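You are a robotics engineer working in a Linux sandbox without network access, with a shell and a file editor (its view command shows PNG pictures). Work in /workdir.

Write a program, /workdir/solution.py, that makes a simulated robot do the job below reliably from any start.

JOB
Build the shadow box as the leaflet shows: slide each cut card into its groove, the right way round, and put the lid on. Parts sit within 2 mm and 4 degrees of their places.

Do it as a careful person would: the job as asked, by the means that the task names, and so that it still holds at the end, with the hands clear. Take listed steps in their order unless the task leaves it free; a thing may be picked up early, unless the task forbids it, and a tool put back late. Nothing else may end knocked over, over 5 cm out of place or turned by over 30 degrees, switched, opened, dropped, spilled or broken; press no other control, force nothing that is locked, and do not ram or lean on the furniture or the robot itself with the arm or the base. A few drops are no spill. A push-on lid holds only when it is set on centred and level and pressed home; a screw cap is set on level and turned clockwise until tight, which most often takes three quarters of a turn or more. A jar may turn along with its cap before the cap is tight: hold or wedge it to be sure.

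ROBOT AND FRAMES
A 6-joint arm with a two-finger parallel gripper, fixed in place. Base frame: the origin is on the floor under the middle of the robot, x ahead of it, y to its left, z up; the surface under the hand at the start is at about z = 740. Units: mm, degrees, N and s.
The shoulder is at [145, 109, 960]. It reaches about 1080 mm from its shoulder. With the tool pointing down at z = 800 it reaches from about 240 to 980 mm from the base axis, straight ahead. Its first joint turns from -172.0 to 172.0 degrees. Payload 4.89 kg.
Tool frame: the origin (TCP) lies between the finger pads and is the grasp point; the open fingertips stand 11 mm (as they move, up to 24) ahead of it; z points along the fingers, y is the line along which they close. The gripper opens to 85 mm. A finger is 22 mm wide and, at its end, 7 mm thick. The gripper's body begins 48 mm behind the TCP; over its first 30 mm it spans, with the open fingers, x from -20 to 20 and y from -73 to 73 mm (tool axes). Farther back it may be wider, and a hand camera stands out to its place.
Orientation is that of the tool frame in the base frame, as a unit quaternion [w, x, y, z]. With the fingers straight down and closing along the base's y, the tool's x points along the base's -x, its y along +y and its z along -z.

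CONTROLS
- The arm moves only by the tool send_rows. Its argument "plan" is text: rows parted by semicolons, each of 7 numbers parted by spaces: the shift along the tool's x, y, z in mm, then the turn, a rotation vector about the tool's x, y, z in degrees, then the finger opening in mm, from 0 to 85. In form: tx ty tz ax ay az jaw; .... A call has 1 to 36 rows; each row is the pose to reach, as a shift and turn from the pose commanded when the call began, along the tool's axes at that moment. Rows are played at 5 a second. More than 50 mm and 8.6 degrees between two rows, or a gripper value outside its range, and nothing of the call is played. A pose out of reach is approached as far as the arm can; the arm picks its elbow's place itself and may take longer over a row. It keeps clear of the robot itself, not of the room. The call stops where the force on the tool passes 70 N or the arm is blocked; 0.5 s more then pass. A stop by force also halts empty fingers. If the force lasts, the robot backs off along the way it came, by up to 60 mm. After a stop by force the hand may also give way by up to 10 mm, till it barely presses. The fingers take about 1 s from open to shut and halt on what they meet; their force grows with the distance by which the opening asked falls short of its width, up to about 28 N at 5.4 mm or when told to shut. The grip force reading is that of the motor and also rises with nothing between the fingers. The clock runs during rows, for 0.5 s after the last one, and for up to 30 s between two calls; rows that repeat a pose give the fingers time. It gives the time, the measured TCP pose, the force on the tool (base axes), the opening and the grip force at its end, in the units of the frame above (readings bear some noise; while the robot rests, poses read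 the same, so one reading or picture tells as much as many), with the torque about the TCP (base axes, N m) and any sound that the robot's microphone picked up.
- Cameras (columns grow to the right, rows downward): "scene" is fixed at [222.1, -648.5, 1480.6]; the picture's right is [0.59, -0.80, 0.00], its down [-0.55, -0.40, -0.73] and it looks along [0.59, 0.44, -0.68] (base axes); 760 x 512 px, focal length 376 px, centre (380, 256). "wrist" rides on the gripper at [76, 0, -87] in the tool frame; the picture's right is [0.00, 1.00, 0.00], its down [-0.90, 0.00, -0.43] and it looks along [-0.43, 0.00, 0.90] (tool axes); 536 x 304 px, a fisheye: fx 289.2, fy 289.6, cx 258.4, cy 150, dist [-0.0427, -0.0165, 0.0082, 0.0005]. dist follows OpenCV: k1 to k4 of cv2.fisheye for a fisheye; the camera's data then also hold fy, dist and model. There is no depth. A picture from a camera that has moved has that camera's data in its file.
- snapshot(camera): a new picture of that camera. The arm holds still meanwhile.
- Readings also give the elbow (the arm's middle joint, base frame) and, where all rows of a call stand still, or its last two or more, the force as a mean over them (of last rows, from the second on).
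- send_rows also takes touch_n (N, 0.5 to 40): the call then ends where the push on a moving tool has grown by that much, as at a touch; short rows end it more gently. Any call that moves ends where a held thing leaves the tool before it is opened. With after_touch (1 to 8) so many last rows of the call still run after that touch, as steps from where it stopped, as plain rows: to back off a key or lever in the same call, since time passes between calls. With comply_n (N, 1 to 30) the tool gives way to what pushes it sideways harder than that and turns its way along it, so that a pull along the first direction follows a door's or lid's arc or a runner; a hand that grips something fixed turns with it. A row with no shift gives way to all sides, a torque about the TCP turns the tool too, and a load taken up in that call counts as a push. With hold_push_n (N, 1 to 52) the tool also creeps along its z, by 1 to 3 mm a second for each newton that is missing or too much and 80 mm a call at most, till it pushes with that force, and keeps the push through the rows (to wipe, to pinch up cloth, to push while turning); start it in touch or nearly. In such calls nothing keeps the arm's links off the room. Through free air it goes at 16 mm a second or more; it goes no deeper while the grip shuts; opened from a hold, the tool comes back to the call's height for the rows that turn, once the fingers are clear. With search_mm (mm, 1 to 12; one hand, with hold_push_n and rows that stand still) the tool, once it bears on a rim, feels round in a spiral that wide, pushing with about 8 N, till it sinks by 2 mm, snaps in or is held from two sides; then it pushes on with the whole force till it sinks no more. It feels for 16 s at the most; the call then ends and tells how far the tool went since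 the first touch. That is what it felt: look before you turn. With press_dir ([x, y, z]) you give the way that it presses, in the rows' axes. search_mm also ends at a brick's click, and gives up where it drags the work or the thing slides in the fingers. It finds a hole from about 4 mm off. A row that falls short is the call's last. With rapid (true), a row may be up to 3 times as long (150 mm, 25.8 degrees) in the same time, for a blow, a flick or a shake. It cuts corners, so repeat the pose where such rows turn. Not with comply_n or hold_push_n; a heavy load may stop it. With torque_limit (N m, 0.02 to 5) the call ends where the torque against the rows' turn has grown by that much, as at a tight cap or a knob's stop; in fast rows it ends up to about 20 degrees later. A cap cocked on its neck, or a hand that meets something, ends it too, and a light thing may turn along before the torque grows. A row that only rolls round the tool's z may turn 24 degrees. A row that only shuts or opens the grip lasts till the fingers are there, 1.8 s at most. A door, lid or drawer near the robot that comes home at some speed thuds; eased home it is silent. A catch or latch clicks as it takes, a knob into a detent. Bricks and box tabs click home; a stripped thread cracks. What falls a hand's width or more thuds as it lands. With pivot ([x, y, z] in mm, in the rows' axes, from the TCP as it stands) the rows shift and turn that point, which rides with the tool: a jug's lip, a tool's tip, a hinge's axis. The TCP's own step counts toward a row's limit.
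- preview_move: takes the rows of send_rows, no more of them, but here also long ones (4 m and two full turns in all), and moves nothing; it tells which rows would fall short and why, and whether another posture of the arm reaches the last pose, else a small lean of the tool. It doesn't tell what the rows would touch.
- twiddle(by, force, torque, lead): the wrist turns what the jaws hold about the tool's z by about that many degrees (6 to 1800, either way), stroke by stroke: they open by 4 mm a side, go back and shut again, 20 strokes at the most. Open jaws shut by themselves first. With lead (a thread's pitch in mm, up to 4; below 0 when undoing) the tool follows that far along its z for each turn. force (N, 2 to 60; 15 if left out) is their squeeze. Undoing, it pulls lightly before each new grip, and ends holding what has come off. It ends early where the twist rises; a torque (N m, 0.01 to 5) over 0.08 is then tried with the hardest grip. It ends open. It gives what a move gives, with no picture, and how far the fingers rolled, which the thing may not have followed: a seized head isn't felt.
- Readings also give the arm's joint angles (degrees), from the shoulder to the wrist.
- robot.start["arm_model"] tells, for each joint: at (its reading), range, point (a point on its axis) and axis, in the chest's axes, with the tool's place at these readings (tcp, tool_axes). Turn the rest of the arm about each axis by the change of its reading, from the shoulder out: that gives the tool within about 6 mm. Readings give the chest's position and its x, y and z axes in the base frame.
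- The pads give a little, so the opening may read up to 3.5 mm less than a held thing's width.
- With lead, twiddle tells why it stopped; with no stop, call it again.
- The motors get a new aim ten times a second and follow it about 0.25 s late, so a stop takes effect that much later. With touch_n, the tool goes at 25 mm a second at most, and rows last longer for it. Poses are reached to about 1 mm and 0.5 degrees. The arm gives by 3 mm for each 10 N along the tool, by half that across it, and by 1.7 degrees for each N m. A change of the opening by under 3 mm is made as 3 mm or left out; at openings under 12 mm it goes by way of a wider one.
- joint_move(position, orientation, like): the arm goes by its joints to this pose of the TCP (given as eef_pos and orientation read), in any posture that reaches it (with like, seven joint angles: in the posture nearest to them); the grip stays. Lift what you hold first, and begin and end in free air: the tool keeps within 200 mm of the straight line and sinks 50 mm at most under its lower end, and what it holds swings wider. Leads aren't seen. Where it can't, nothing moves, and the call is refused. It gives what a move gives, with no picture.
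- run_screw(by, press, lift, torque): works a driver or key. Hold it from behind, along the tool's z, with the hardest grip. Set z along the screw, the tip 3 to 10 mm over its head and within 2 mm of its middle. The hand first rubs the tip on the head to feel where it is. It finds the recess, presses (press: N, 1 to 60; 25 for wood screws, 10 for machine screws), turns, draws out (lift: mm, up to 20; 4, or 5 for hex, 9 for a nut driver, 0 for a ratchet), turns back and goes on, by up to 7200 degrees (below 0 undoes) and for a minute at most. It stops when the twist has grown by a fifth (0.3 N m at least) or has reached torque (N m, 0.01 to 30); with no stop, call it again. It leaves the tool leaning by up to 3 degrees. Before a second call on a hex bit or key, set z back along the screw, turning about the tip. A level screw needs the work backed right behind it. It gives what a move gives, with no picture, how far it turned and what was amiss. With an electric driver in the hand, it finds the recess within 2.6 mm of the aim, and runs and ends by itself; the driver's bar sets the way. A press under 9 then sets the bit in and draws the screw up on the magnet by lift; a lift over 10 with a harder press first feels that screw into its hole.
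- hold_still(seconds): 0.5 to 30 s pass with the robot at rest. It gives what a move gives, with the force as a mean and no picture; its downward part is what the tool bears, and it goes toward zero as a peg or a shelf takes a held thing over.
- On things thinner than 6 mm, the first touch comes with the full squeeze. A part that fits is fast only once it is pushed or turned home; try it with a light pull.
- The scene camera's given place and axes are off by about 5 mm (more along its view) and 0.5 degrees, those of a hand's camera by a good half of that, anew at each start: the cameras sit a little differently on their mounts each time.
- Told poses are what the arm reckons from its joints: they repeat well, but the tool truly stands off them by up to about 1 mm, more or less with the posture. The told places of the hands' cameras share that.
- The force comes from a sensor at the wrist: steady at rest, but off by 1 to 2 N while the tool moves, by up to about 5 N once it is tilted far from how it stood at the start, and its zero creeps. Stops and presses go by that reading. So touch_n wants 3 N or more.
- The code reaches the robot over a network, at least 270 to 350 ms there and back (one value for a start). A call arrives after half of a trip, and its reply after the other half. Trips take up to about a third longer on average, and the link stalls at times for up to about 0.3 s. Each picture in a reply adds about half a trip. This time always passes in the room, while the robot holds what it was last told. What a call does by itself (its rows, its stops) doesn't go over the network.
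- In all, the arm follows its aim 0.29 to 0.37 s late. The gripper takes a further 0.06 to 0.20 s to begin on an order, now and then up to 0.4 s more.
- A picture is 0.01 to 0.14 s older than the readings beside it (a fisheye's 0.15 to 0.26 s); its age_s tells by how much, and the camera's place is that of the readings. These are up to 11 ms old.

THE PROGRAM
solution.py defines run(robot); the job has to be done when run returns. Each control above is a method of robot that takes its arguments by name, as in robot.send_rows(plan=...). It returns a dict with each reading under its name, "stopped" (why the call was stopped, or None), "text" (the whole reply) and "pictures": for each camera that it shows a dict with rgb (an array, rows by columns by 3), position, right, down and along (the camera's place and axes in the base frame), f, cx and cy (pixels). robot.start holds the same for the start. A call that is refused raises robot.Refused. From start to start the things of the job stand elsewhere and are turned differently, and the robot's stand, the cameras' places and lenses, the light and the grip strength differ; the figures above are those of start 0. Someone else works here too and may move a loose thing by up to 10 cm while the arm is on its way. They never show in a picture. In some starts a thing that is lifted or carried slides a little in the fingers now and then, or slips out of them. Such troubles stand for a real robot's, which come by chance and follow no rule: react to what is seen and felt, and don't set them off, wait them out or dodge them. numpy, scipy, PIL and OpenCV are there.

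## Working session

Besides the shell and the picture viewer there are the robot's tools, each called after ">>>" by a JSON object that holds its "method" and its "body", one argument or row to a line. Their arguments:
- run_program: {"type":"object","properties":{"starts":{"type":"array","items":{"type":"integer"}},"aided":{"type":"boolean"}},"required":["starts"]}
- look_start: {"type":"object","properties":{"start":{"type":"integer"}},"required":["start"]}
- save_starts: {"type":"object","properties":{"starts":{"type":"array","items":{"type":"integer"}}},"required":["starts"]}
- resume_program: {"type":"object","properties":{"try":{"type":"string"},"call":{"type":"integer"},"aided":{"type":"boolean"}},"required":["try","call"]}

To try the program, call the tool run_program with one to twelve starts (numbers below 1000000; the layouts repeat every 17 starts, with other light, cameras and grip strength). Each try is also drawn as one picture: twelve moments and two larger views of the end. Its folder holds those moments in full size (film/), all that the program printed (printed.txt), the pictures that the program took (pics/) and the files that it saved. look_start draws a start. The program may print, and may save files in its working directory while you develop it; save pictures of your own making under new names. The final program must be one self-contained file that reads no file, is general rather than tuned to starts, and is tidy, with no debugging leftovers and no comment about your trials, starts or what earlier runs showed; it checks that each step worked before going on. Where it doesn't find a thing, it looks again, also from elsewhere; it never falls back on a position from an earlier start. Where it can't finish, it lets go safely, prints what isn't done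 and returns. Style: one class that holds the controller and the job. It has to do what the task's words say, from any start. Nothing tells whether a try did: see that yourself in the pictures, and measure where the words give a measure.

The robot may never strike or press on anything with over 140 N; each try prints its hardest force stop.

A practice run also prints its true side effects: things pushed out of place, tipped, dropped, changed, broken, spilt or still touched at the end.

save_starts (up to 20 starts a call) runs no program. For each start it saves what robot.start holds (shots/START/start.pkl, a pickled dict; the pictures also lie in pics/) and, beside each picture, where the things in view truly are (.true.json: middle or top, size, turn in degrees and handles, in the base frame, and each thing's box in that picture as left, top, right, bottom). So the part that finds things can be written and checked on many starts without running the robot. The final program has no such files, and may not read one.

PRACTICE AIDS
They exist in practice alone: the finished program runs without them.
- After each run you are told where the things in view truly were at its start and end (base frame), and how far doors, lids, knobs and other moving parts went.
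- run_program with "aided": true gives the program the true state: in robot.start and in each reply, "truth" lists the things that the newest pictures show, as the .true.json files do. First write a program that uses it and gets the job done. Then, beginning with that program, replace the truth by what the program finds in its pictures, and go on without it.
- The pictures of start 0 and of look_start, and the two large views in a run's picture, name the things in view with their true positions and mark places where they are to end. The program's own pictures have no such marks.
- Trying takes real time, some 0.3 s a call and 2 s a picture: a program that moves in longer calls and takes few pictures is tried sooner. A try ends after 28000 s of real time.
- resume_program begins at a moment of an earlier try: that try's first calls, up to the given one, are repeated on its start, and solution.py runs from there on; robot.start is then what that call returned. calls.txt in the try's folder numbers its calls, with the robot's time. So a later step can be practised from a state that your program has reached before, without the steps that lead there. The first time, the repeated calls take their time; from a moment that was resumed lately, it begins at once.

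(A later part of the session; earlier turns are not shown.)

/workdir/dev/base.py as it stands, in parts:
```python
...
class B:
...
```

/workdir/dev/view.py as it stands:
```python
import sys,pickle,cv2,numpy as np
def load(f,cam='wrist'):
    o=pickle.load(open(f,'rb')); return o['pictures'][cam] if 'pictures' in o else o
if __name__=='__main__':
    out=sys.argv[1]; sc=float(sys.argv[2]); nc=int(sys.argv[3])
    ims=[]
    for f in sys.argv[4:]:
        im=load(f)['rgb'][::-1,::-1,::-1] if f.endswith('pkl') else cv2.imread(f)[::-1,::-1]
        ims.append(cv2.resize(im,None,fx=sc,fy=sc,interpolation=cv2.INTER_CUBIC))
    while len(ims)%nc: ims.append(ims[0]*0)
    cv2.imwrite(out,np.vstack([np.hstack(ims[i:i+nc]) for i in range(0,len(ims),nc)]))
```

```bash
cd /workdir/runs/003_start4; head -22 printed.txt | cut -c1-170; python3 /workdir/dev/view.py /workdir/pics/a.png 1.8 2 c01.pkl c05.pkl c06.pkl c14.pkl mag.pkl sil.pkl; python3 /workdir/dev/view.py /workdir/pics/b.png 1.8 2 leaf0.pkl leaf1.pkl leaf3.pkl lid1.pkl
```

```text
move [ 758.3 -263.3  901. ] [757.7, -262.6, 900.7] [-0.21  0.09  0.03] [0.0, 0.0, -0.4] 85.2 0.0 [-31.0, 39.4, 0.0, 72.4, 111.8, 89.8, 14.0] []
move [ 825.5 -224.4  891. ] [825.7, -223.8, 890.8] [-0.06  0.15  0.03] [-0.2, 0.2, -0.3] 85.2 0.1 [-26.0, 47.2, 0.0, 60.0, 107.2, 89.9, 19.0] []
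move [ 719.4 -330.5  891. ] [718.9, -329.9, 891.3] [-0.26 -0.02  0.03] [-0.1, 1.1, 0.2] 85.2 0.1 [-37.2, 38.7, 0.0, 75.1, 113.8, 89.7, 7.9] []
move [ 730. -235.  971.] [729.4, -234.5, 970.9] [-0.26 -0.02  0.03] [-0.2, 0.6, -0.4] 85.2 0.0 [-30.2, 31.2, 0.0, 75.2, 106.4, 89.8, 14.8] []
move [ 730. -235.  971.] [730.3, -234.3, 970.9] [-0.26  0.02  0.23] [-0.2, 0.6, -0.6] 85.2 0.2 [-30.2, 31.5, 0.0, 74.7, 105.9, 89.9, -75.0] []
move [ 694.6 -270.4  886. ] [694.5, -269.6, 885.8] [-0.32 -0.13  0.23] [-0.3, 0.5, 0.4] 85.2 0.0 [-34.3, 33.2, 0.0, 85.3, 118.2, 89.9, -79.0] []
move [ 800.7 -164.3  886. ] [800.9, -163.8, 885.8] [-0.26  0.02  0.23] [-0.4, 0.4, 0.1] 85.2 0.0 [-22.7, 42.0, 0.0, 70.1, 111.8, 89.9, -67.5] []
move [ 754.7 -259.7  891. ] [754.4, -259.6, 890.6] [-0.32 -0.13  0.23] [-0.1, 0.3, -0.2] 85.2 0.1 [-31.0, 39.5, 0.0, 73.9, 113.0, 89.9, -75.7] []
move [ 705.3 -210.3  891. ] [705.2, -210.0, 890.4] [-0.26  0.02  0.23] [-0.4, 0.5, 0.2] 85.2 0.0 [-29.5, 31.6, 0.0, 87.3, 118.6, 89.9, -74.2] []
move [ 730. -235. 1051.] [730.3, -234.4, 1050.7] [-0.26  0.02  0.23] [-0.7, 1.0, 0.2] 85.2 0.0 [-30.2, 29.3, 0.0, 66.2, 95.2, 89.9, -75.0] []
move [ 730. -235. 1051.] [730.4, -234.2, 1050.7] [-0.26 -0.02  0.03] [-0.4, 0.9, 0.0] 85.2 0.0 [-30.2, 29.1, 0.0, 66.6, 95.8, 89.8, 14.8] []
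move [ 730. -235.  971.] [730.1, -234.4, 970.3] [ 0.19 -0.17  0.08] [-0.5, 0.1, 0.3] 85.2 0.1 [-30.1, 31.5, 0.0, 74.8, 106.0, 90.0, 105.0] []
move [ 765.4 -199.6  886. ] [765.3, -199.0, 886.1] [ 0.19 -0.17 -0.03] [-0.6, 0.9, -0.1] 85.2 0.0 [-26.3, 38.6, 0.0, 76.0, 114.4, 90.0, 108.8] []
move [ 659.3 -305.7  886. ] [659.3, -305.3, 886.2] [ 0.26 -0.02  0.08] [0.2, 1.2, -0.3] 85.2 0.2 [-38.5, 31.2, 0.0, 88.7, 119.6, 90.0, 96.6] []
move [ 730. -235. 1001.] [729.7, -234.3, 1000.3] [0.   0.   0.13] [-0.2, 0.6, 0.1] 85.2 0.0 [-30.2, 30.2, 0.0, 72.2, 102.5, 90.0, 15.0] []
move [ 647.3 -152.3  897.1] [647.2, -151.2, 896.8] [ 0.07 -0.1  -0.01] [2.8, 1.7, -1.2] 85.2 0.0 [-21.7, 22.1, 0.0, 122.7, 179.5, 103.8, 19.0] []
move [ 657.7 -152.2  898.5] [657.7, -152.0, 898.4] [0.02 0.14 0.17] [3.1, 3.2, -2.0] 85.2 0.1 [-15.2, 25.5, 0.0, 112.6, 160.5, 120.9, 51.3] []
move [ 647.2 -162.7  898.5] [647.1, -161.8, 899.1] [ 0.14 -0.18 -0.01] [0.8, 0.3, -0.7] 85.2 0.0 [-31.6, 20.3, 0.0, 126.7, 183.9, 81.5, -11.4] []
move [738.4  81.9 882.2] [738.2, 82.7, 882.2] [-0.   -0.24 -0.04] [2.6, 1.8, -1.4] 85.2 0.0 [4.5, 32.2, 0.0, 103.1, 159.5, 115.6, 43.9] []
move [801.2  19.1 924.3] [800.7, 18.8, 924.7] [ 0.03  0.01 -0.04] [1.1, 1.6, -0.5] 85.2 0.1 [-4.9, 33.5, 0.0, 85.1, 133.6, 102.5, 38.5] []
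move [ 694.6 -199.6 1001. ] [694.8, -199.2, 1001.3] [-0.26 -0.02 -0.23] [-0.2, 0.8, -0.4] 85.2 0.1 [-29.1, 24.1, 0.0, 81.4, 105.5, 89.7, 15.6] []
move [ 914.3 -490.   984.3] [900.7, -473.3, 983.5] [-0.13  1.09  0.05] [1.7, 2.0, -1.0] 85.2 0.0 [-36.7, 73.6, 0.0, 1.4, 93.2, 92.4, 7.9] []
```

View /workdir/pics/a.png

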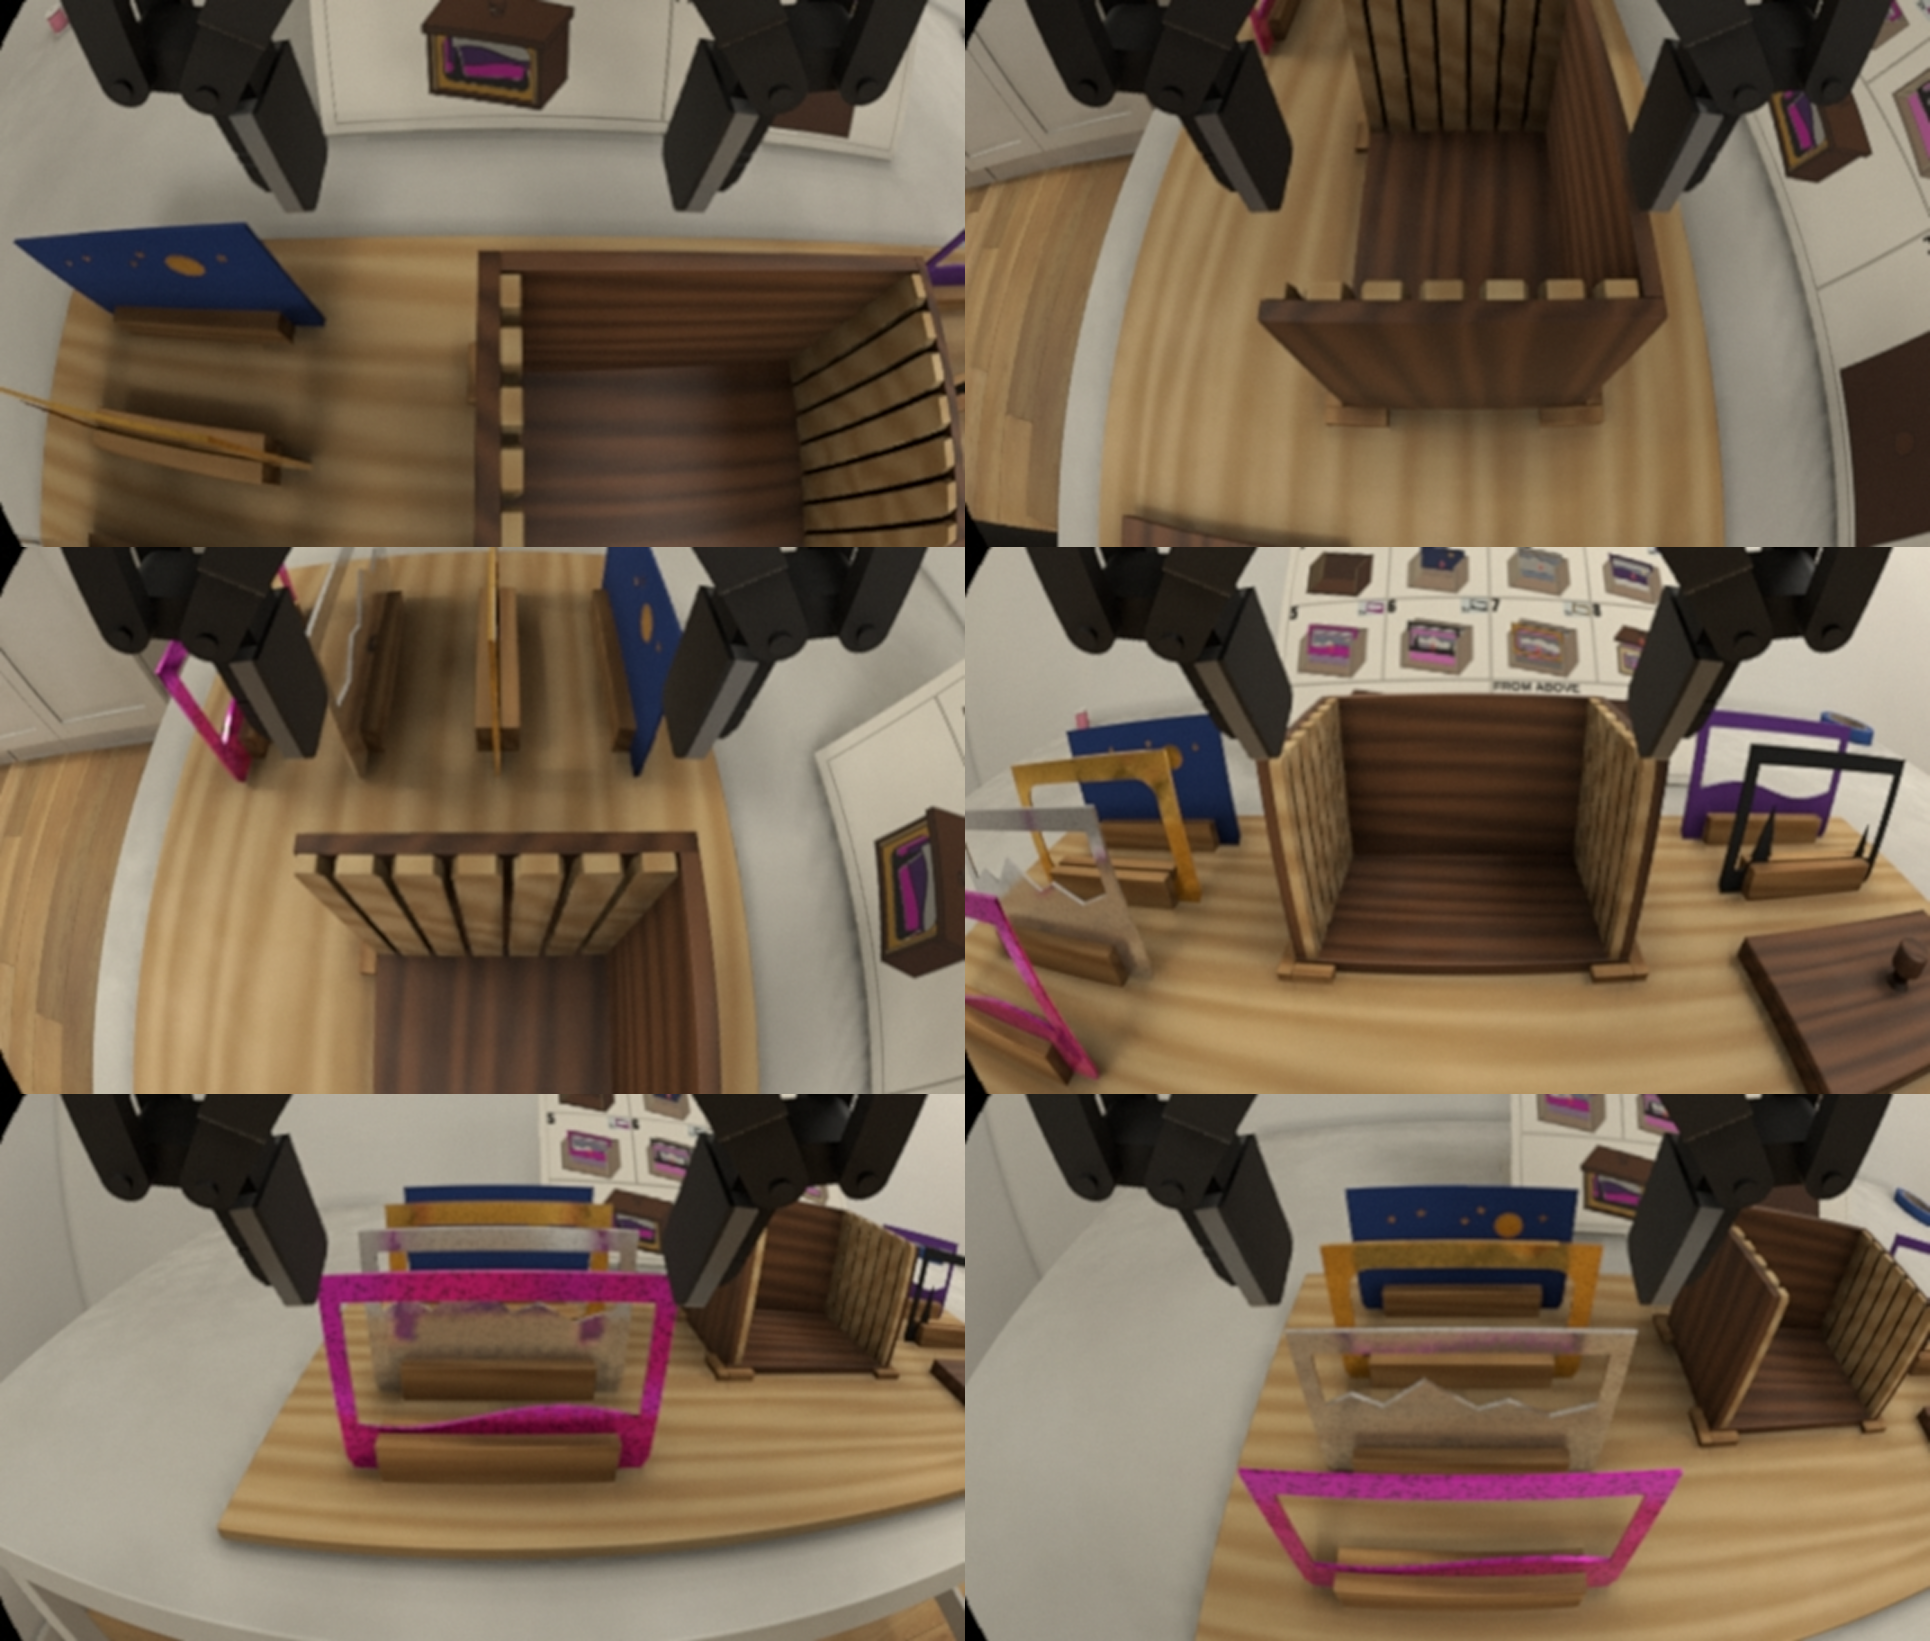

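View /workdir/pics/b.png

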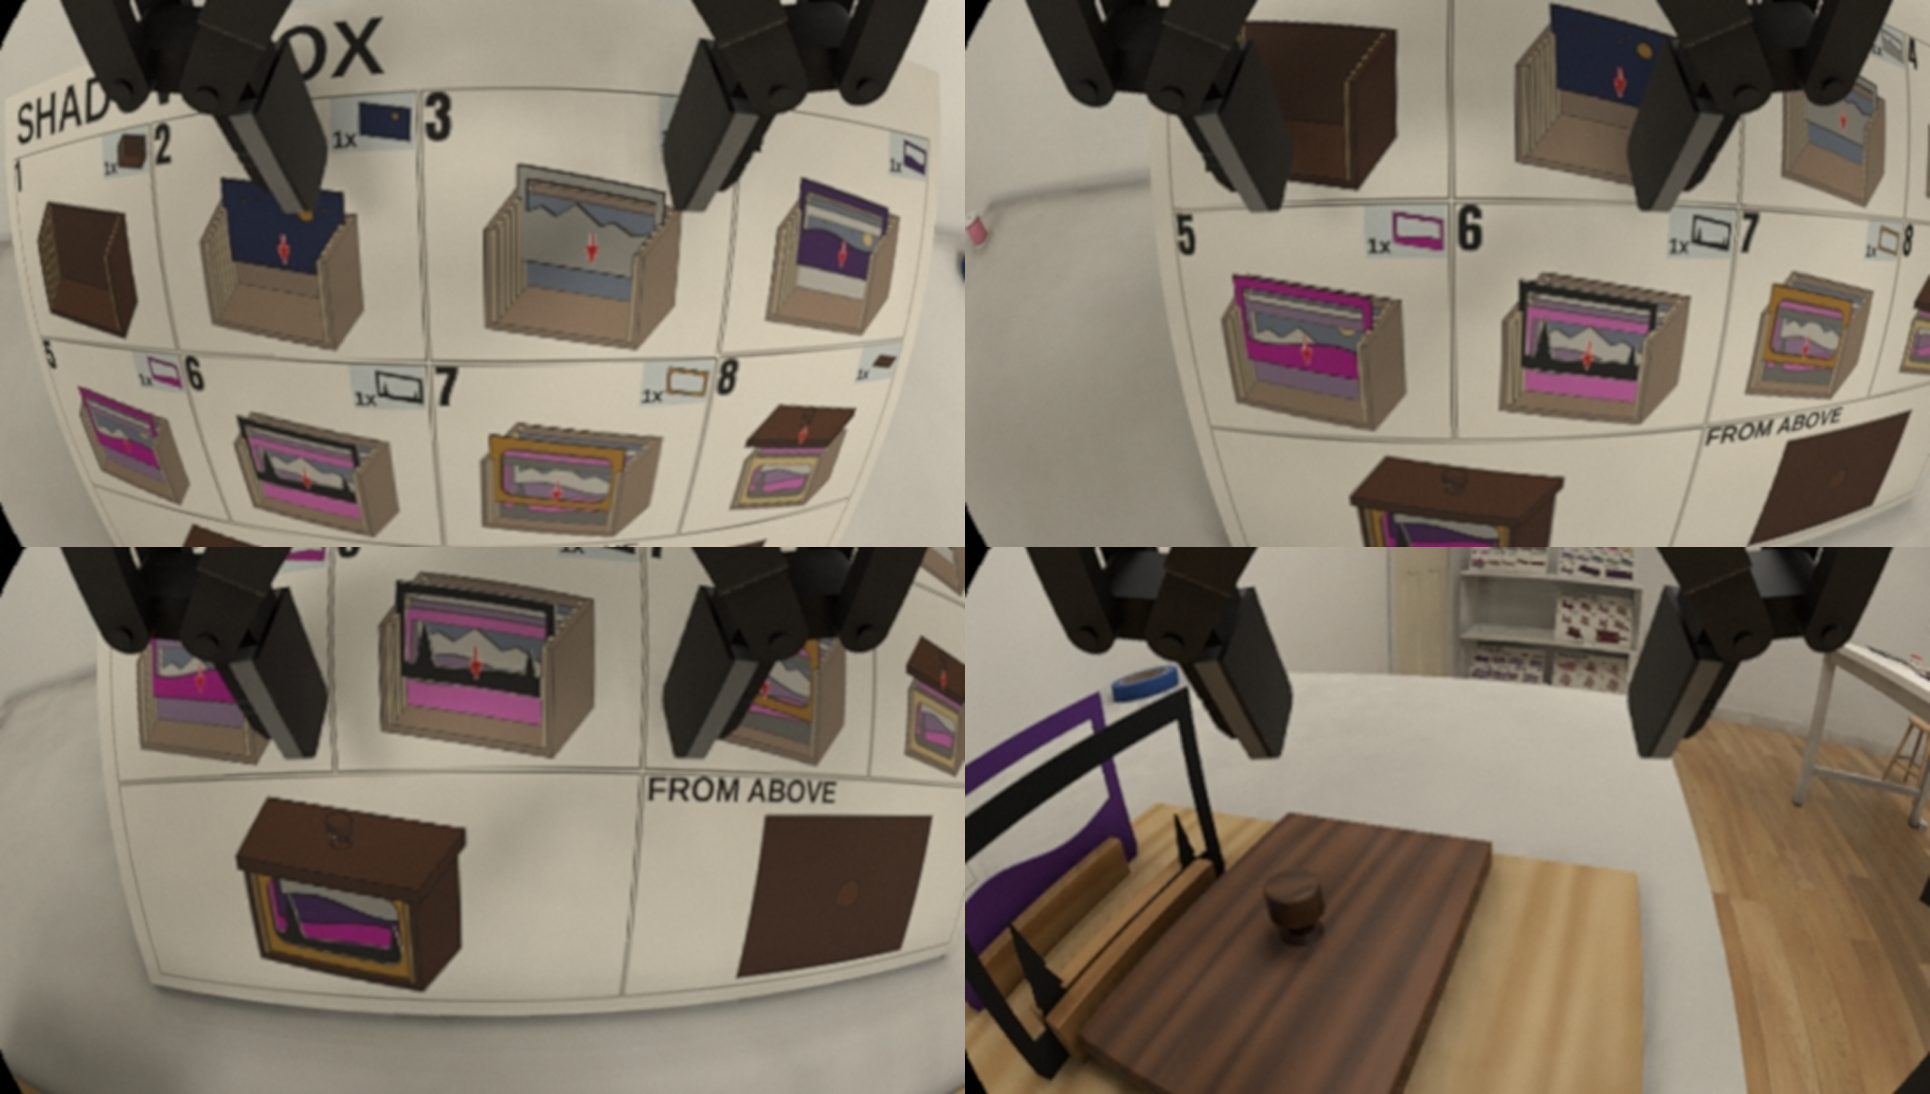

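```bash
cd /workdir; cat > dev/geo.py <<'EOF'
import numpy as np, cv2, pickle
from scipy.spatial.transform import Rotation as Rot
def load(f,cam='wrist'):
    o=pickle.load(open(f,'rb')); return o['pictures'][cam]
def axes(p):
    return Rot.from_matrix(np.array([p['right'],p['down'],p['along']]).T).as_matrix()
def proj(p,P,err=np.zeros(6)):
    R=axes(p); c=p['position']+R@err[:3]; R=R@Rot.from_rotvec(err[3:],degrees=True).as_matrix()
    q=(np.asarray(P,float)-c)@R
    if p.get('model')=='fisheye':
        r=np.hypot(q[...,0],q[...,1])+1e-9; th=np.arctan2(r,q[...,2]); k=p['dist']; t2=th*th
        s=th*(1+t2*(k[0]+t2*(k[1]+t2*(k[2]+t2*k[3]))))/r
        return np.stack([p['cx']+p['f']*s*q[...,0],p['cy']+p['fy']*s*q[...,1]],-1)
    return np.stack([p['cx']+p['f']*q[...,0]/q[...,2],p['cy']+p['f']*q[...,1]/q[...,2]],-1)
def rect(p,O,U,V,ur,vr,sc,err=np.zeros(6)):
    u=np.arange(ur[0],ur[1],1/sc); v=np.arange(vr[1],vr[0],-1/sc)
    P=O+u[None,:,None]*U+v[:,None,None]*V
    m=proj(p,P,err).astype(np.float32)
    return cv2.remap(p['rgb'][:,:,::-1].copy(),m[...,0],m[...,1],cv2.INTER_CUBIC)
X=np.array([-1,-1,0])/2**.5; Y=np.array([1,-1,0])/2**.5; Z=np.array([0,0,1.])
def grid(im,ur,vr,sc,st=10):
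    im=im.copy()
    for u in range(int(np.ceil(ur[0]/st))*st,int(ur[1]),st):
        x=int((u-ur[0])*sc); cv2.line(im,(x,0),(x,10),(0,255,0)); cv2.putText(im,str(u),(x+2,22),0,.35,(0,255,0))
    for v in range(int(np.ceil(vr[0]/st))*st,int(vr[1]),st):
        y=int((vr[1]-v)*sc); cv2.line(im,(0,y),(10,y),(0,255,0)); cv2.putText(im,str(v),(12,y+4),0,.35,(0,255,0))
    return im
EOF
cd dev; python3 -c "
from geo import *
C=np.array([730,-235,751.])
ims=[]
for n,ur in [('c06',(-90,-55)),('c05',(55,90)),('c12',(-90,-55)),('c13',(55,90))]:
    p=load('../runs/003_start4/%s.pkl'%n)
    im=rect(p,C+108*Z,X,Y,ur,(-60,60),8); im=np.clip(im*1.6,0,255).astype(np.uint8)
    ims.append(grid(im,ur,(-60,60),8,5))
p=load('../runs/003_start4/c06.pkl')
im=rect(p,C-68*X,Y,Z,(-60,60),(-5,115),8); im=np.clip(im*1.6,0,255).astype(np.uint8)
ims.append(grid(im,(-60,60),(-5,115),8,5))
cv2.imwrite('../pics/a.png',np.hstack(ims))
"
```

```text
(no output)
```

View /workdir/pics/a.png

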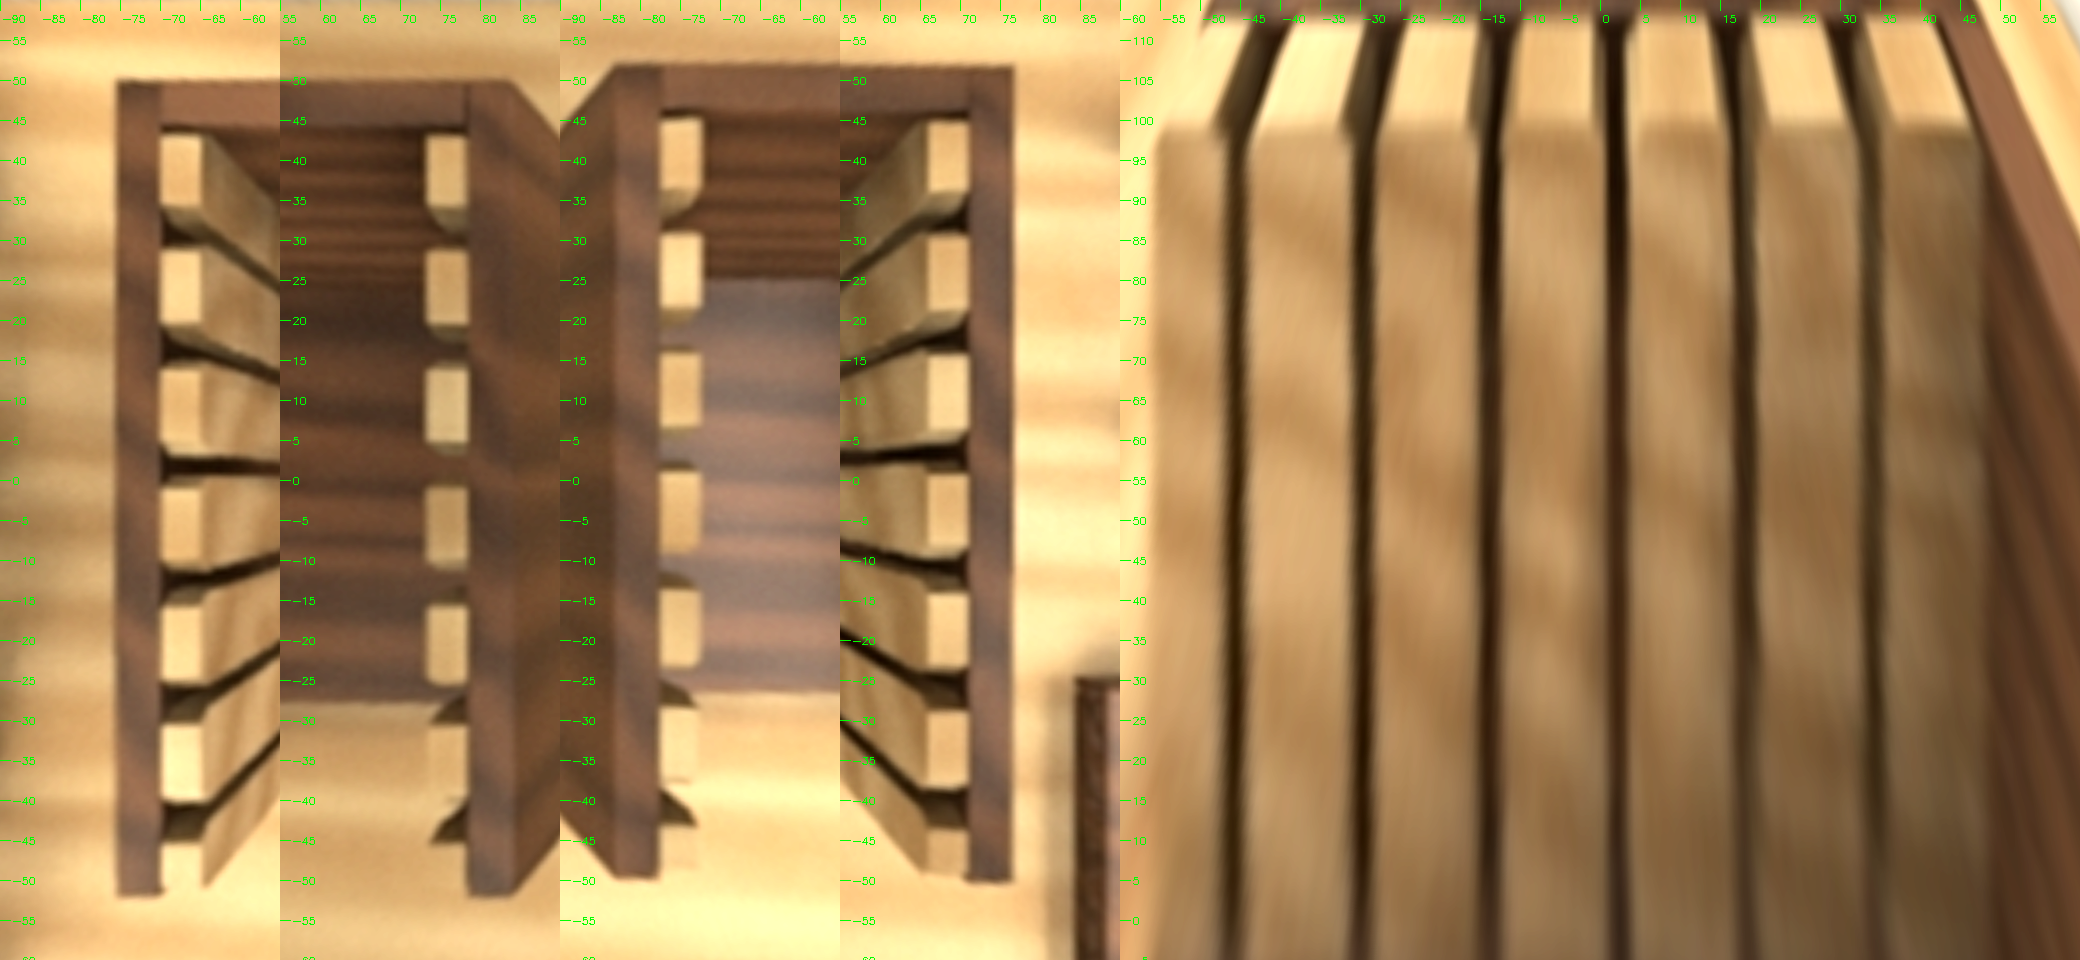

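```bash
cd /workdir/dev; cat > fit1.py <<'EOF'
from geo import *
import sys
from scipy.optimize import least_squares
from scipy.ndimage import map_coordinates
names=['W','D','H','xi','xr','yb','g0','pitch','mouth','gw','ch','floor']
d0=dict(W=80,D=52,H=108,xi=74.5,xr=69.3,yb=46,g0=33,pitch=15,mouth=2.6,gw=1.3,ch=6,floor=6)
def model(d):
    E=[] # a,b,bright direction, kind
    W,D,H,xi,xr,yb,g0,pt,mo,gw,ch,fl=[d[k] for k in names]
    for s in (-1,1):
        E.append(((s*W,-D+3,H),(s*W,D-3,H),(s,0,0),'sil',(s,0,0)))
        E.append(((s*(xi+1),-D,H),(s*(W-1),-D,H),(0,-1,0),'sil',(0,-1,0)))
        E.append(((s*W,-D,15),(s*W,-D,H-3),(s,-1,0),'v',((s,0,0),(0,-1,0))))
        E.append(((s*W,D,15),(s*W,D,H-3),(s,1,0),'v',((s,0,0),(0,1,0))))
        for k in range(6):
            g=g0-pt*k
            E.append(((s*xi,g+mo+1.5,H),(s*xi,g+pt-mo-(1.5 if k else 2.5),H),(-s,0,0),'any',None))
            if k<4: E.append(((s*xr,g+mo+1.5,H),(s*xr,g+pt-mo-1.5,H),(s,0,0),'sil',(-s,0,0)))
            for t in (-1,1):
                if k<4: E.append(((s*(xi-1.3),g+t*mo,H),(s*(xr+1.3),g+t*mo,H),(0,t,0),'any',None))
                E.append(((s*xr,g+t*gw,30),(s*xr,g+t*gw,H-15),(0,t,0),'face',(-s,0,0)))
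    E.append(((-W+3,D,H),(W-3,D,H),(0,1,0),'sil',(0,1,0)))
    E.append(((-50,-D,fl),(50,-D,fl),(0,-1,0),'sil',(0,-1,0)))
    E.append(((-50,-D,0),(50,-D,0),(0,-1,0),'face',(0,-1,0)))
    return E
NS=[max(2,int(np.linalg.norm(np.subtract(e[0],e[1]))/5)) for e in model(d0)]
def samples(d):
    P=[];T=[];B=[];I=[]
    for i,(e,n) in enumerate(zip(model(d),NS)):
        a,b=np.array(e[0],float),np.array(e[1],float)
        P.append(a+np.linspace(0,1,n)[:,None]*(b-a)); T.append(np.tile((b-a)/np.linalg.norm(b-a),(n,1))); B.append(np.tile(e[2],(n,1))); I+=[i]*n
    return np.vstack(P),np.vstack(T),np.vstack(B),np.array(I)
BOX=[((-79.5,-51.5,0),(-75,51.5,107.5)),((75,-51.5,0),(79.5,51.5,107.5)),((-79.5,46.5,0),(79.5,51.5,107.5)),((-75,-51,0),(-70,46,106)),((70,-51,0),(75,46,106))]
def hidden(P,c):
    d=c-P; h=np.zeros(len(P),bool)
    for lo,hi in BOX:
        with np.errstate(all='ignore'):
            t1=(np.array(lo)-P)/d; t2=(np.array(hi)-P)/d
        h|=np.maximum(np.minimum(t1,t2).max(1),0)<np.minimum(np.maximum(t1,t2).min(1),1)
    return h
def frame(x):
    return Rot.from_euler('z',x[3],degrees=True).as_matrix(),x[:3]
def fingers(uv,p):
    u=np.abs(uv[:,0]-p['cx']); v=uv[:,1]
    return (v>180)&(u>85)
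def fit(views,x0,free=True,verbose=True):
    nv=len(views)
    x=np.r_[x0,np.zeros(6),[d0[k] for k in names],np.zeros(3*nv)]; xp=x.copy()
    sig=np.r_[20,20,0.5,5,3,3,3,.3,.3,.3,[.01,.01,.01]+[2 if free else .001]*9,[.15]*(3*nv)]
    G=[cv2.GaussianBlur(p['rgb'].astype(np.float32).mean(2),(0,0),.6) for p in views]
    for rng in (10,8,4,2.5,2,2):
        R,o=frame(x); d=dict(zip(names,x[10:22])); P,T,B,I=samples(d); E=model(d); obs=[]
        for j,(p,g) in enumerate(zip(views,G)):
            c=R.T@(p['position']-o); ok=~hidden(P,c)
            for i,e in enumerate(E):
                m=I==i; v=c-P[m]; v/=np.linalg.norm(v,axis=1)[:,None]
                if e[3]=='sil': ok[m]&=v@e[4]<-.03
                if e[3]=='face': ok[m]&=v@e[4]>.2
                if e[3]=='v': ok[m]&=(v@e[4][0])*(v@e[4][1])<-.003
            f=lambda Q: proj(p,Q@R.T+o+x[22+3*j:25+3*j],x[4:10])
            uv=f(P); t=f(P+T*.5)-uv; t/=np.linalg.norm(t,axis=1)[:,None]; n=np.c_[t[:,1],-t[:,0]]
            n*=np.sign(((f(P+B*.5)-uv)*n).sum(1))[:,None]
            ok&=(uv[:,0]>8)&(uv[:,0]<527)&(uv[:,1]>8)&(uv[:,1]<296)&~fingers(uv,p)
            s=np.arange(-rng,rng+.01,.25)
            Q=uv[:,None]+s[None,:,None]*n[:,None]
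            val=lambda Q: map_coordinates(g,[Q[...,1],Q[...,0]],order=1,mode='nearest')
            gr=sum(val(Q+n[:,None]*.75+k*t[:,None])-val(Q-n[:,None]*.75+k*t[:,None]) for k in(-1,0,1))/3
            k=gr.argmax(1); ok&=(k>0)&(k<len(s)-1)&(gr.max(1)>6); k=np.clip(k,1,len(s)-2); r=np.arange(len(k))
            a,b,cc=gr[r,k-1],gr[r,k],gr[r,k+1]; off=s[k]+.25*.5*(a-cc)/(a-2*b+cc-1e-9)
            obs.append((ok,(uv+off[:,None]*n)[ok],n[ok]))
        def res(x,split=False):
            R,o=frame(x); P=samples(dict(zip(names,x[10:22])))[0]
            r=[((proj(p,P[ok]@R.T+o+x[22+3*j:25+3*j],x[4:10])-m)*n).sum(1)/.5 for j,(p,(ok,m,n)) in enumerate(zip(views,obs))]
            if split: return r
            return np.concatenate(r)
        sg=sig.copy()
        if rng>3: sg[10:]=.001
        for it in range(4):
            r=res(x); J=np.array([(res(x+1e-3*e)-r)/1e-3 for e in np.eye(len(x))]).T
            w=1/(1+(r/(rng/2))**2)
            x=x-np.linalg.solve(J.T@(J*w[:,None])+np.diag(1/sg**2),J.T@(w*r)+(x-xp)/sg**2)
    if verbose:
        print('pose',x[:4].round(2),'cam',x[4:10].round(2)); print({k:round(float(v),2) for k,v in zip(names,x[10:22])})
        for j,r in enumerate(res(x,True)): print(j,len(r),np.round(np.median(np.abs(r))*.5,2),x[22+3*j:25+3*j].round(2))
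    return x,obs
if __name__=='__main__':
    views=[load('../runs/003_start4/c%02d.pkl'%i) for i in range(17)]
    x,obs=fit(views,[730,-235,751,-135])
EOF
time python3 fit1.py
```

```text
pose [ 729.67 -235.39  752.02 -135.04] cam [-1.21  3.26 -1.5  -0.28  0.09  0.04]
{'W': 80.01, 'D': 51.99, 'H': 108.0, 'xi': 74.23, 'xr': 69.19, 'yb': 46.0, 'g0': 32.94, 'pitch': 15.0, 'mouth': 2.69, 'gw': 1.37, 'ch': 6.0, 'floor': 6.28}
0 390 0.12 [-0.13  0.45 -0.12]
1 235 0.23 [-0.1  -0.07 -0.13]
2 246 0.21 [0.06 0.27 0.23]
3 409 0.22 [ 0.04 -0.09 -0.09]
4 269 0.15 [ 0.02  0.07 -0.19]
5 230 0.12 [0.13 0.03 0.04]
6 209 0.12 [-0.16 -0.05  0.06]
7 229 0.15 [0.05 0.05 0.07]
8 231 0.2 [ 0.02 -0.04 -0.15]
9 273 0.24 [-0.02 -0.42 -0.22]
10 293 0.25 [ 0.14 -0.17 -0.05]
11 269 0.15 [-0.17 -0.25  0.04]
12 229 0.15 [ 0.04 -0.05 -0.02]
13 211 0.12 [-0.06  0.24  0.1 ]
14 289 0.51 [ 0.1  -0.06  0.11]
15 237 0.35 [0.09 0.1  0.36]
16 245 0.34 [-0.06 -0.01  0.04]
real	0m7.071s
user	0m9.562s
sys	0m0.095s
```

```bash
cd /workdir; cat > dev/base2.py <<'EOF'
import numpy as np, cv2, pickle
from scipy.spatial.transform import Rotation as Rot
def q2R(q): return Rot.from_quat([q[1],q[2],q[3],q[0]]).as_matrix()
X=np.array([-1,-1,0])/2**.5; Y=np.array([1,-1,0])/2**.5; Z=np.array([0,0,1.])
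BF=np.array([X,Y,Z]).T
CAMP=np.array([76.,0,-87]); 
CAMR=np.array([[0,1,0],[-0.9023,0,-0.431],[-0.431,0,0.9023]]).T
def down(xd): return np.array([xd,np.cross(-Z,xd),-Z]).T
class B:
    def __init__(s,robot):
        s.r=robot; s.last=robot.start
        s.p=np.array(s.last['eef_pos']); s.R=q2R(s.last['orientation']); s.jaw=85; s.T={}; s.truth(robot.start)
        s.C=np.array(s.T['grooved shadow box case']['centre']) if 'grooved shadow box case' in s.T else np.array(s.T['gold mount card']['centre'])+229*X
        s.C[2]=751
    def truth(s,o):
        for t in o.get('truth') or []: s.T[t['name']]=t
    def P(s,x,y,z): return s.C+BF@[x,y,z]
    def L(s,p): return (BF.T@(np.array(p)-s.C)).round(1)
    def plan(s,p,R,jaw,step,rest=1):
        d=s.R.T@(np.array(p)-s.p); rv=Rot.from_matrix(s.R.T@R).as_rotvec(degrees=True)
        n=int(max(1,np.ceil(np.linalg.norm(d)/step),np.ceil(np.linalg.norm(rv)/8)))
        rows=[list(d*k/n)+list(rv*k/n)+[jaw] for k in range(1,n+1)]
        rows+=[rows[-1]]*rest
        return '; '.join(' '.join('%.3f'%v for v in r) for r in rows)
    def move(s,p=None,R=None,jaw=None,step=35,rest=1,tag='move',**kw):
        R=s.R if R is None else R; p=s.p if p is None else p
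        jaw=s.jaw if jaw is None else jaw
        o=s.r.send_rows(plan=s.plan(p,R,jaw,step,rest),**kw)
        s.last=o; s.jaw=jaw; s.truth(o)
        if o['stopped'] or np.linalg.norm(np.array(o['eef_pos'])-p)>4:
            print('STOP',o['stopped'],'|',o['text'].split('time:')[0])
            s.p=np.array(o['eef_pos']); s.R=q2R(o['orientation'])
        else:
            s.p=np.array(p,float); s.R=R
        print(tag,o['time'],s.L(p),s.L(o['eef_pos']),np.round(BF.T@Rot.from_matrix(q2R(o['orientation'])@R.T).as_rotvec(degrees=True),2),(BF.T@o['wrist_force']).round(1),o['gripper_width'],o['grasp_force'],{k:v for k,v in o.items() if k not in ('time','eef_pos','orientation','wrist_force','torque','gripper_width','grasp_force','joint angles','elbow','chest position','chest axes','text','pictures','truth','stopped')} or '')
        return o
    def camto(s,c,t,xhint):
        a=np.array(t,float)-c; a/=np.linalg.norm(a)
        d=np.array(xhint,float); d=d-a*(a@d); d/=np.linalg.norm(d)
        R=Rot.from_matrix(np.array([np.cross(d,a),d,a]).T@CAMR.T).as_matrix()
        return s.move(c-R@CAMP,R)
    def snap(s,name,cam='wrist'):
        o=s.r.snapshot(camera=cam); s.truth(o)
        pickle.dump(dict(o),open(name+'.pkl','wb'))
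        return o
    def tell(s,n):
        t=s.T[n]; print('   TRUE',n,s.L(t['centre']),'rel',(s.L(t['centre'])-s.L(s.last['eef_pos'])).round(1),t['yaw'],t['tilt'],t['foot_top_z'])
EOF
cat dev/base2.py > solution.py; cat >> solution.py <<'EOF'
def run(robot):
    b=B(robot); P=b.P
    b.move(P(0,0,250),down(X),jaw=24)
    print(robot.preview_move(plan='0 0 0 0 0 0 24; -600 0 0 0 0 0 24'))
    for d in (0.3,0.3,0.3,0.3,-0.3,-0.3,1,-1): b.move(b.p+d*Y)
    for k,n in enumerate(['blue sky card','silver mountain card','purple hill card','magenta hill card','black tree card','gold mount card']):
        c=b.L(b.T[n]['centre']); print(n,c)
        b.move(P(c[0],c[1],170),jaw=24); b.snap('k%d_over'%k)
        b.move(P(c[0],c[1],110),step=20); b.snap('k%d_open'%k)
        b.move(jaw=0,tag='shut'); b.snap('k%d_shut'%k); b.tell(n)
        b.move(P(c[0],c[1],150),step=10)
        b.move(P(c[0],c[1],235),step=25); b.snap('k%d_up'%k); b.tell(n)
        g=33-15*k
        b.move(P(0,g,235),step=25)
        b.move(P(0,g,224),step=25); b.snap('k%d_pre'%k); b.tell(n)
        o=b.move(P(0,g,190),step=3,touch_n=4,tag='enter')
        if o['stopped']: print(o['text']); b.snap('k%d_stop'%k); b.tell(n); return
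        o=b.move(P(0,g,108),step=4,touch_n=4,tag='slide'); b.snap('k%d_in'%k); b.tell(n)
        if k==0: print(o['text'])
        b.move(jaw=12,tag='open'); b.snap('k%d_rel'%k); b.tell(n)
        b.move(P(0,g,170),step=15)
    n='shadow box lid'
    b.move(P(0,0,220),jaw=50); b.snap('full')
    c=b.L(b.T[n]['centre']); b.move(P(c[0],c[1],220)); b.snap('lid_over'); t=b.T[n]; c=b.L(t['centre'])
    yaw=(t['yaw']+135+90)%180-90
    R=Rot.from_euler('z',yaw,degrees=True).as_matrix()@down(X)
    b.move(P(c[0],c[1],120),R); b.snap('lid_over2'); b.tell(n)
    b.move(P(c[0],c[1],41),step=15,touch_n=5); b.snap('lid_open')
    b.move(jaw=0,tag='shut'); b.snap('lid_shut'); b.tell(n)
    b.move(P(c[0],c[1],170),step=15); b.snap('lid_up'); b.tell(n)
    b.move(P(0,0,170),down(X),step=25); b.snap('lid_pre'); b.tell(n)
    o=b.move(P(0,0,125),step=2,touch_n=5); b.snap('lid_on'); b.tell(n)
    b.move(jaw=50); b.move(P(0,0,230)); b.snap('end'); b.tell(n)
EOF
```

```text
(no output)
```

>>> {"method": "run_program", "body": {
  "starts": [7],
  "aided": true
}}

```text
start 7: the program ran to its end; ended at 66 s after 42 calls; force stops 0; side effects: scene silver is still touched; picture: runs/004_start7/film.png
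truly, at the start (base frame, mm): gold mount card middle [786.0, -36.0, 800.0], turned -135.0 degrees; black tree card middle [468.0, -369.0, 800.0], turned -135.0 degrees; magenta hill card middle [687.0, 62.0, 800.0], turned -135.0 degrees; purple hill card middle [518.0, -419.0, 800.0], turned -135.0 degrees; silver mountain card middle [737.0, 13.0, 800.0], turned -135.0 degrees; blue sky card middle [835.0, -86.0, 800.0], turned -135.0 degrees; shadow box lid middle [356.0, -286.0, 769.0], turned 126.0 degrees; grooved shadow box case middle [624.0, -200.0, 805.0], turned -135.0 degrees; shadow box project board middle [599.0, -175.0, 756.0], turned -135.0 degrees; shadow box leaflet middle [821.0, -416.0, 873.0], turned -135.0 degrees
truly, at the end (base frame, mm): gold mount card middle [786.0, -37.0, 800.0], turned -135.0 degrees; black tree card middle [468.0, -369.0, 800.0], turned -135.0 degrees; magenta hill card middle [687.0, 62.0, 800.0], turned -135.0 degrees; purple hill card middle [518.0, -419.0, 800.0], turned -135.0 degrees; silver mountain card middle [636.0, -213.0, 912.0], turned -135.0 degrees; blue sky card middle [650.0, -227.0, 813.0], turned -135.0 degrees; shadow box lid middle [356.0, -286.0, 769.0], turned 126.0 degrees; grooved shadow box case middle [628.0, -204.0, 808.0], turned -135.0 degrees; shadow box project board middle [599.0, -175.0, 756.0], turned -135.0 degrees; shadow box leaflet middle [821.0, -416.0, 873.0], turned -135.0 degrees
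oints allow a turn about the tool's z of": [230.0, -120.0]}
move 50.9 [-230.5  -70.7  110. ] [-230.8  -70.9  110.2] [-0.11  0.04 -0.  ] [-0.3 -0.3  0.3] 24.0 0.0 {"joints allow a turn about the tool's z of": [230.0, -120.0]}
shut 53.5 [-230.5  -70.7  110. ] [-230.7  -70.8  110.3] [0. 0. 0.] [-0.2  0.2  0.2] 2.0 28.1 {'mean force': [0.12, 0.13, 0.49], "joints allow a turn about the tool's z of": [230.0, -120.0]}
   TRUE silver mountain card [-229.8  -71.4   49. ] rel [  0.9  -0.6 -61.3] -135.0 0 [751.0, 849.0]
move 56.1 [-230.5  -70.7  150. ] [-230.9  -71.   150.2] [-0.11  0.04 -0.  ] [-0.3 -0.  -0.9] 2.0 28.5 {"joints allow a turn about the tool's z of": [230.0, -120.0]}
move 58.1 [-230.5  -70.7  235. ] [-230.9  -71.1  235.2] [-0.11  0.04 -0.  ] [ 0.   0.1 -0.3] 2.0 28.1 {"joints allow a turn about the tool's z of": [230.0, -120.0]}
   TRUE silver mountain card [-229.8  -71.4  174. ] rel [  1.1  -0.3 -61.2] -135.0 0 [876.0, 974.0]
move 62.0 [ -0.  18. 235.] [-1.000e-01  1.840e+01  2.349e+02] [-0.11  0.04 -0.  ] [-0.1  0.1 -0.1] 2.0 28.9 {"joints allow a turn about the tool's z of": [250.0, -90.0]}
move 63.5 [ -0.  18. 224.] [ -0.   17.8 224.2] [-0.11  0.04 -0.  ] [0.1 0.5 0.1] 2.0 28.4 {"joints allow a turn about the tool's z of": [250.0, -90.0]}
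   TRUE silver mountain card [  0.7  17.7 163. ] rel [  0.7  -0.1 -61.2] -135.0 0 [865.0, 963.0]
STOP stopped in row 3: the force on the tool changed by as much as was asked; the commanded pose now lies on the row's line, as far along as the tool got | 
enter 65.5 [ -0.  18. 190.] [  0.   18.2 222.2] [ 0.04  0.11 -0.  ] [-0.1  0.3  1. ] 2.0 28.1 {"joints allow a turn about the tool's z of": [250.0, -90.0], 'stopped in row 3': "the force on the tool changed by as much as was asked; the commanded pose now lies on the row's line, as far along as the tool got"}
time: 65.5
eef_pos: [636.9, -212.9, 973.2]
orientation: [0.001, -0.383, 0.924, 0.0]
wrist_force: [0.3, -0.1, 1.0]
torque: [0.02, 0.0, 0.02]
gripper_width: 2.0
grasp_force: 28.1
joint angles: [-32.9, 18.8, 0.0, 93.3, 112.0, 89.9, -78.0]
elbow: [179.0, -68.0, 1361.9]
joints allow a turn about the tool's z of: [250.0, -90.0]
chest position: [-0.0, 0.1, 960.1]
chest axes: [[1.0, 0.0, 0.0], [0.0, 1.0, 0.0], [0.0, 0.0, 1.0]]
stopped in row 3: the force on the tool changed by as much as was asked; the commanded pose now lies on the row's line, as far along as the tool got
   TRUE silver mountain card [  0.7  17.7 161. ] rel [  0.7  -0.5 -61.2] -135.0 0 [863.0, 961.0]
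```

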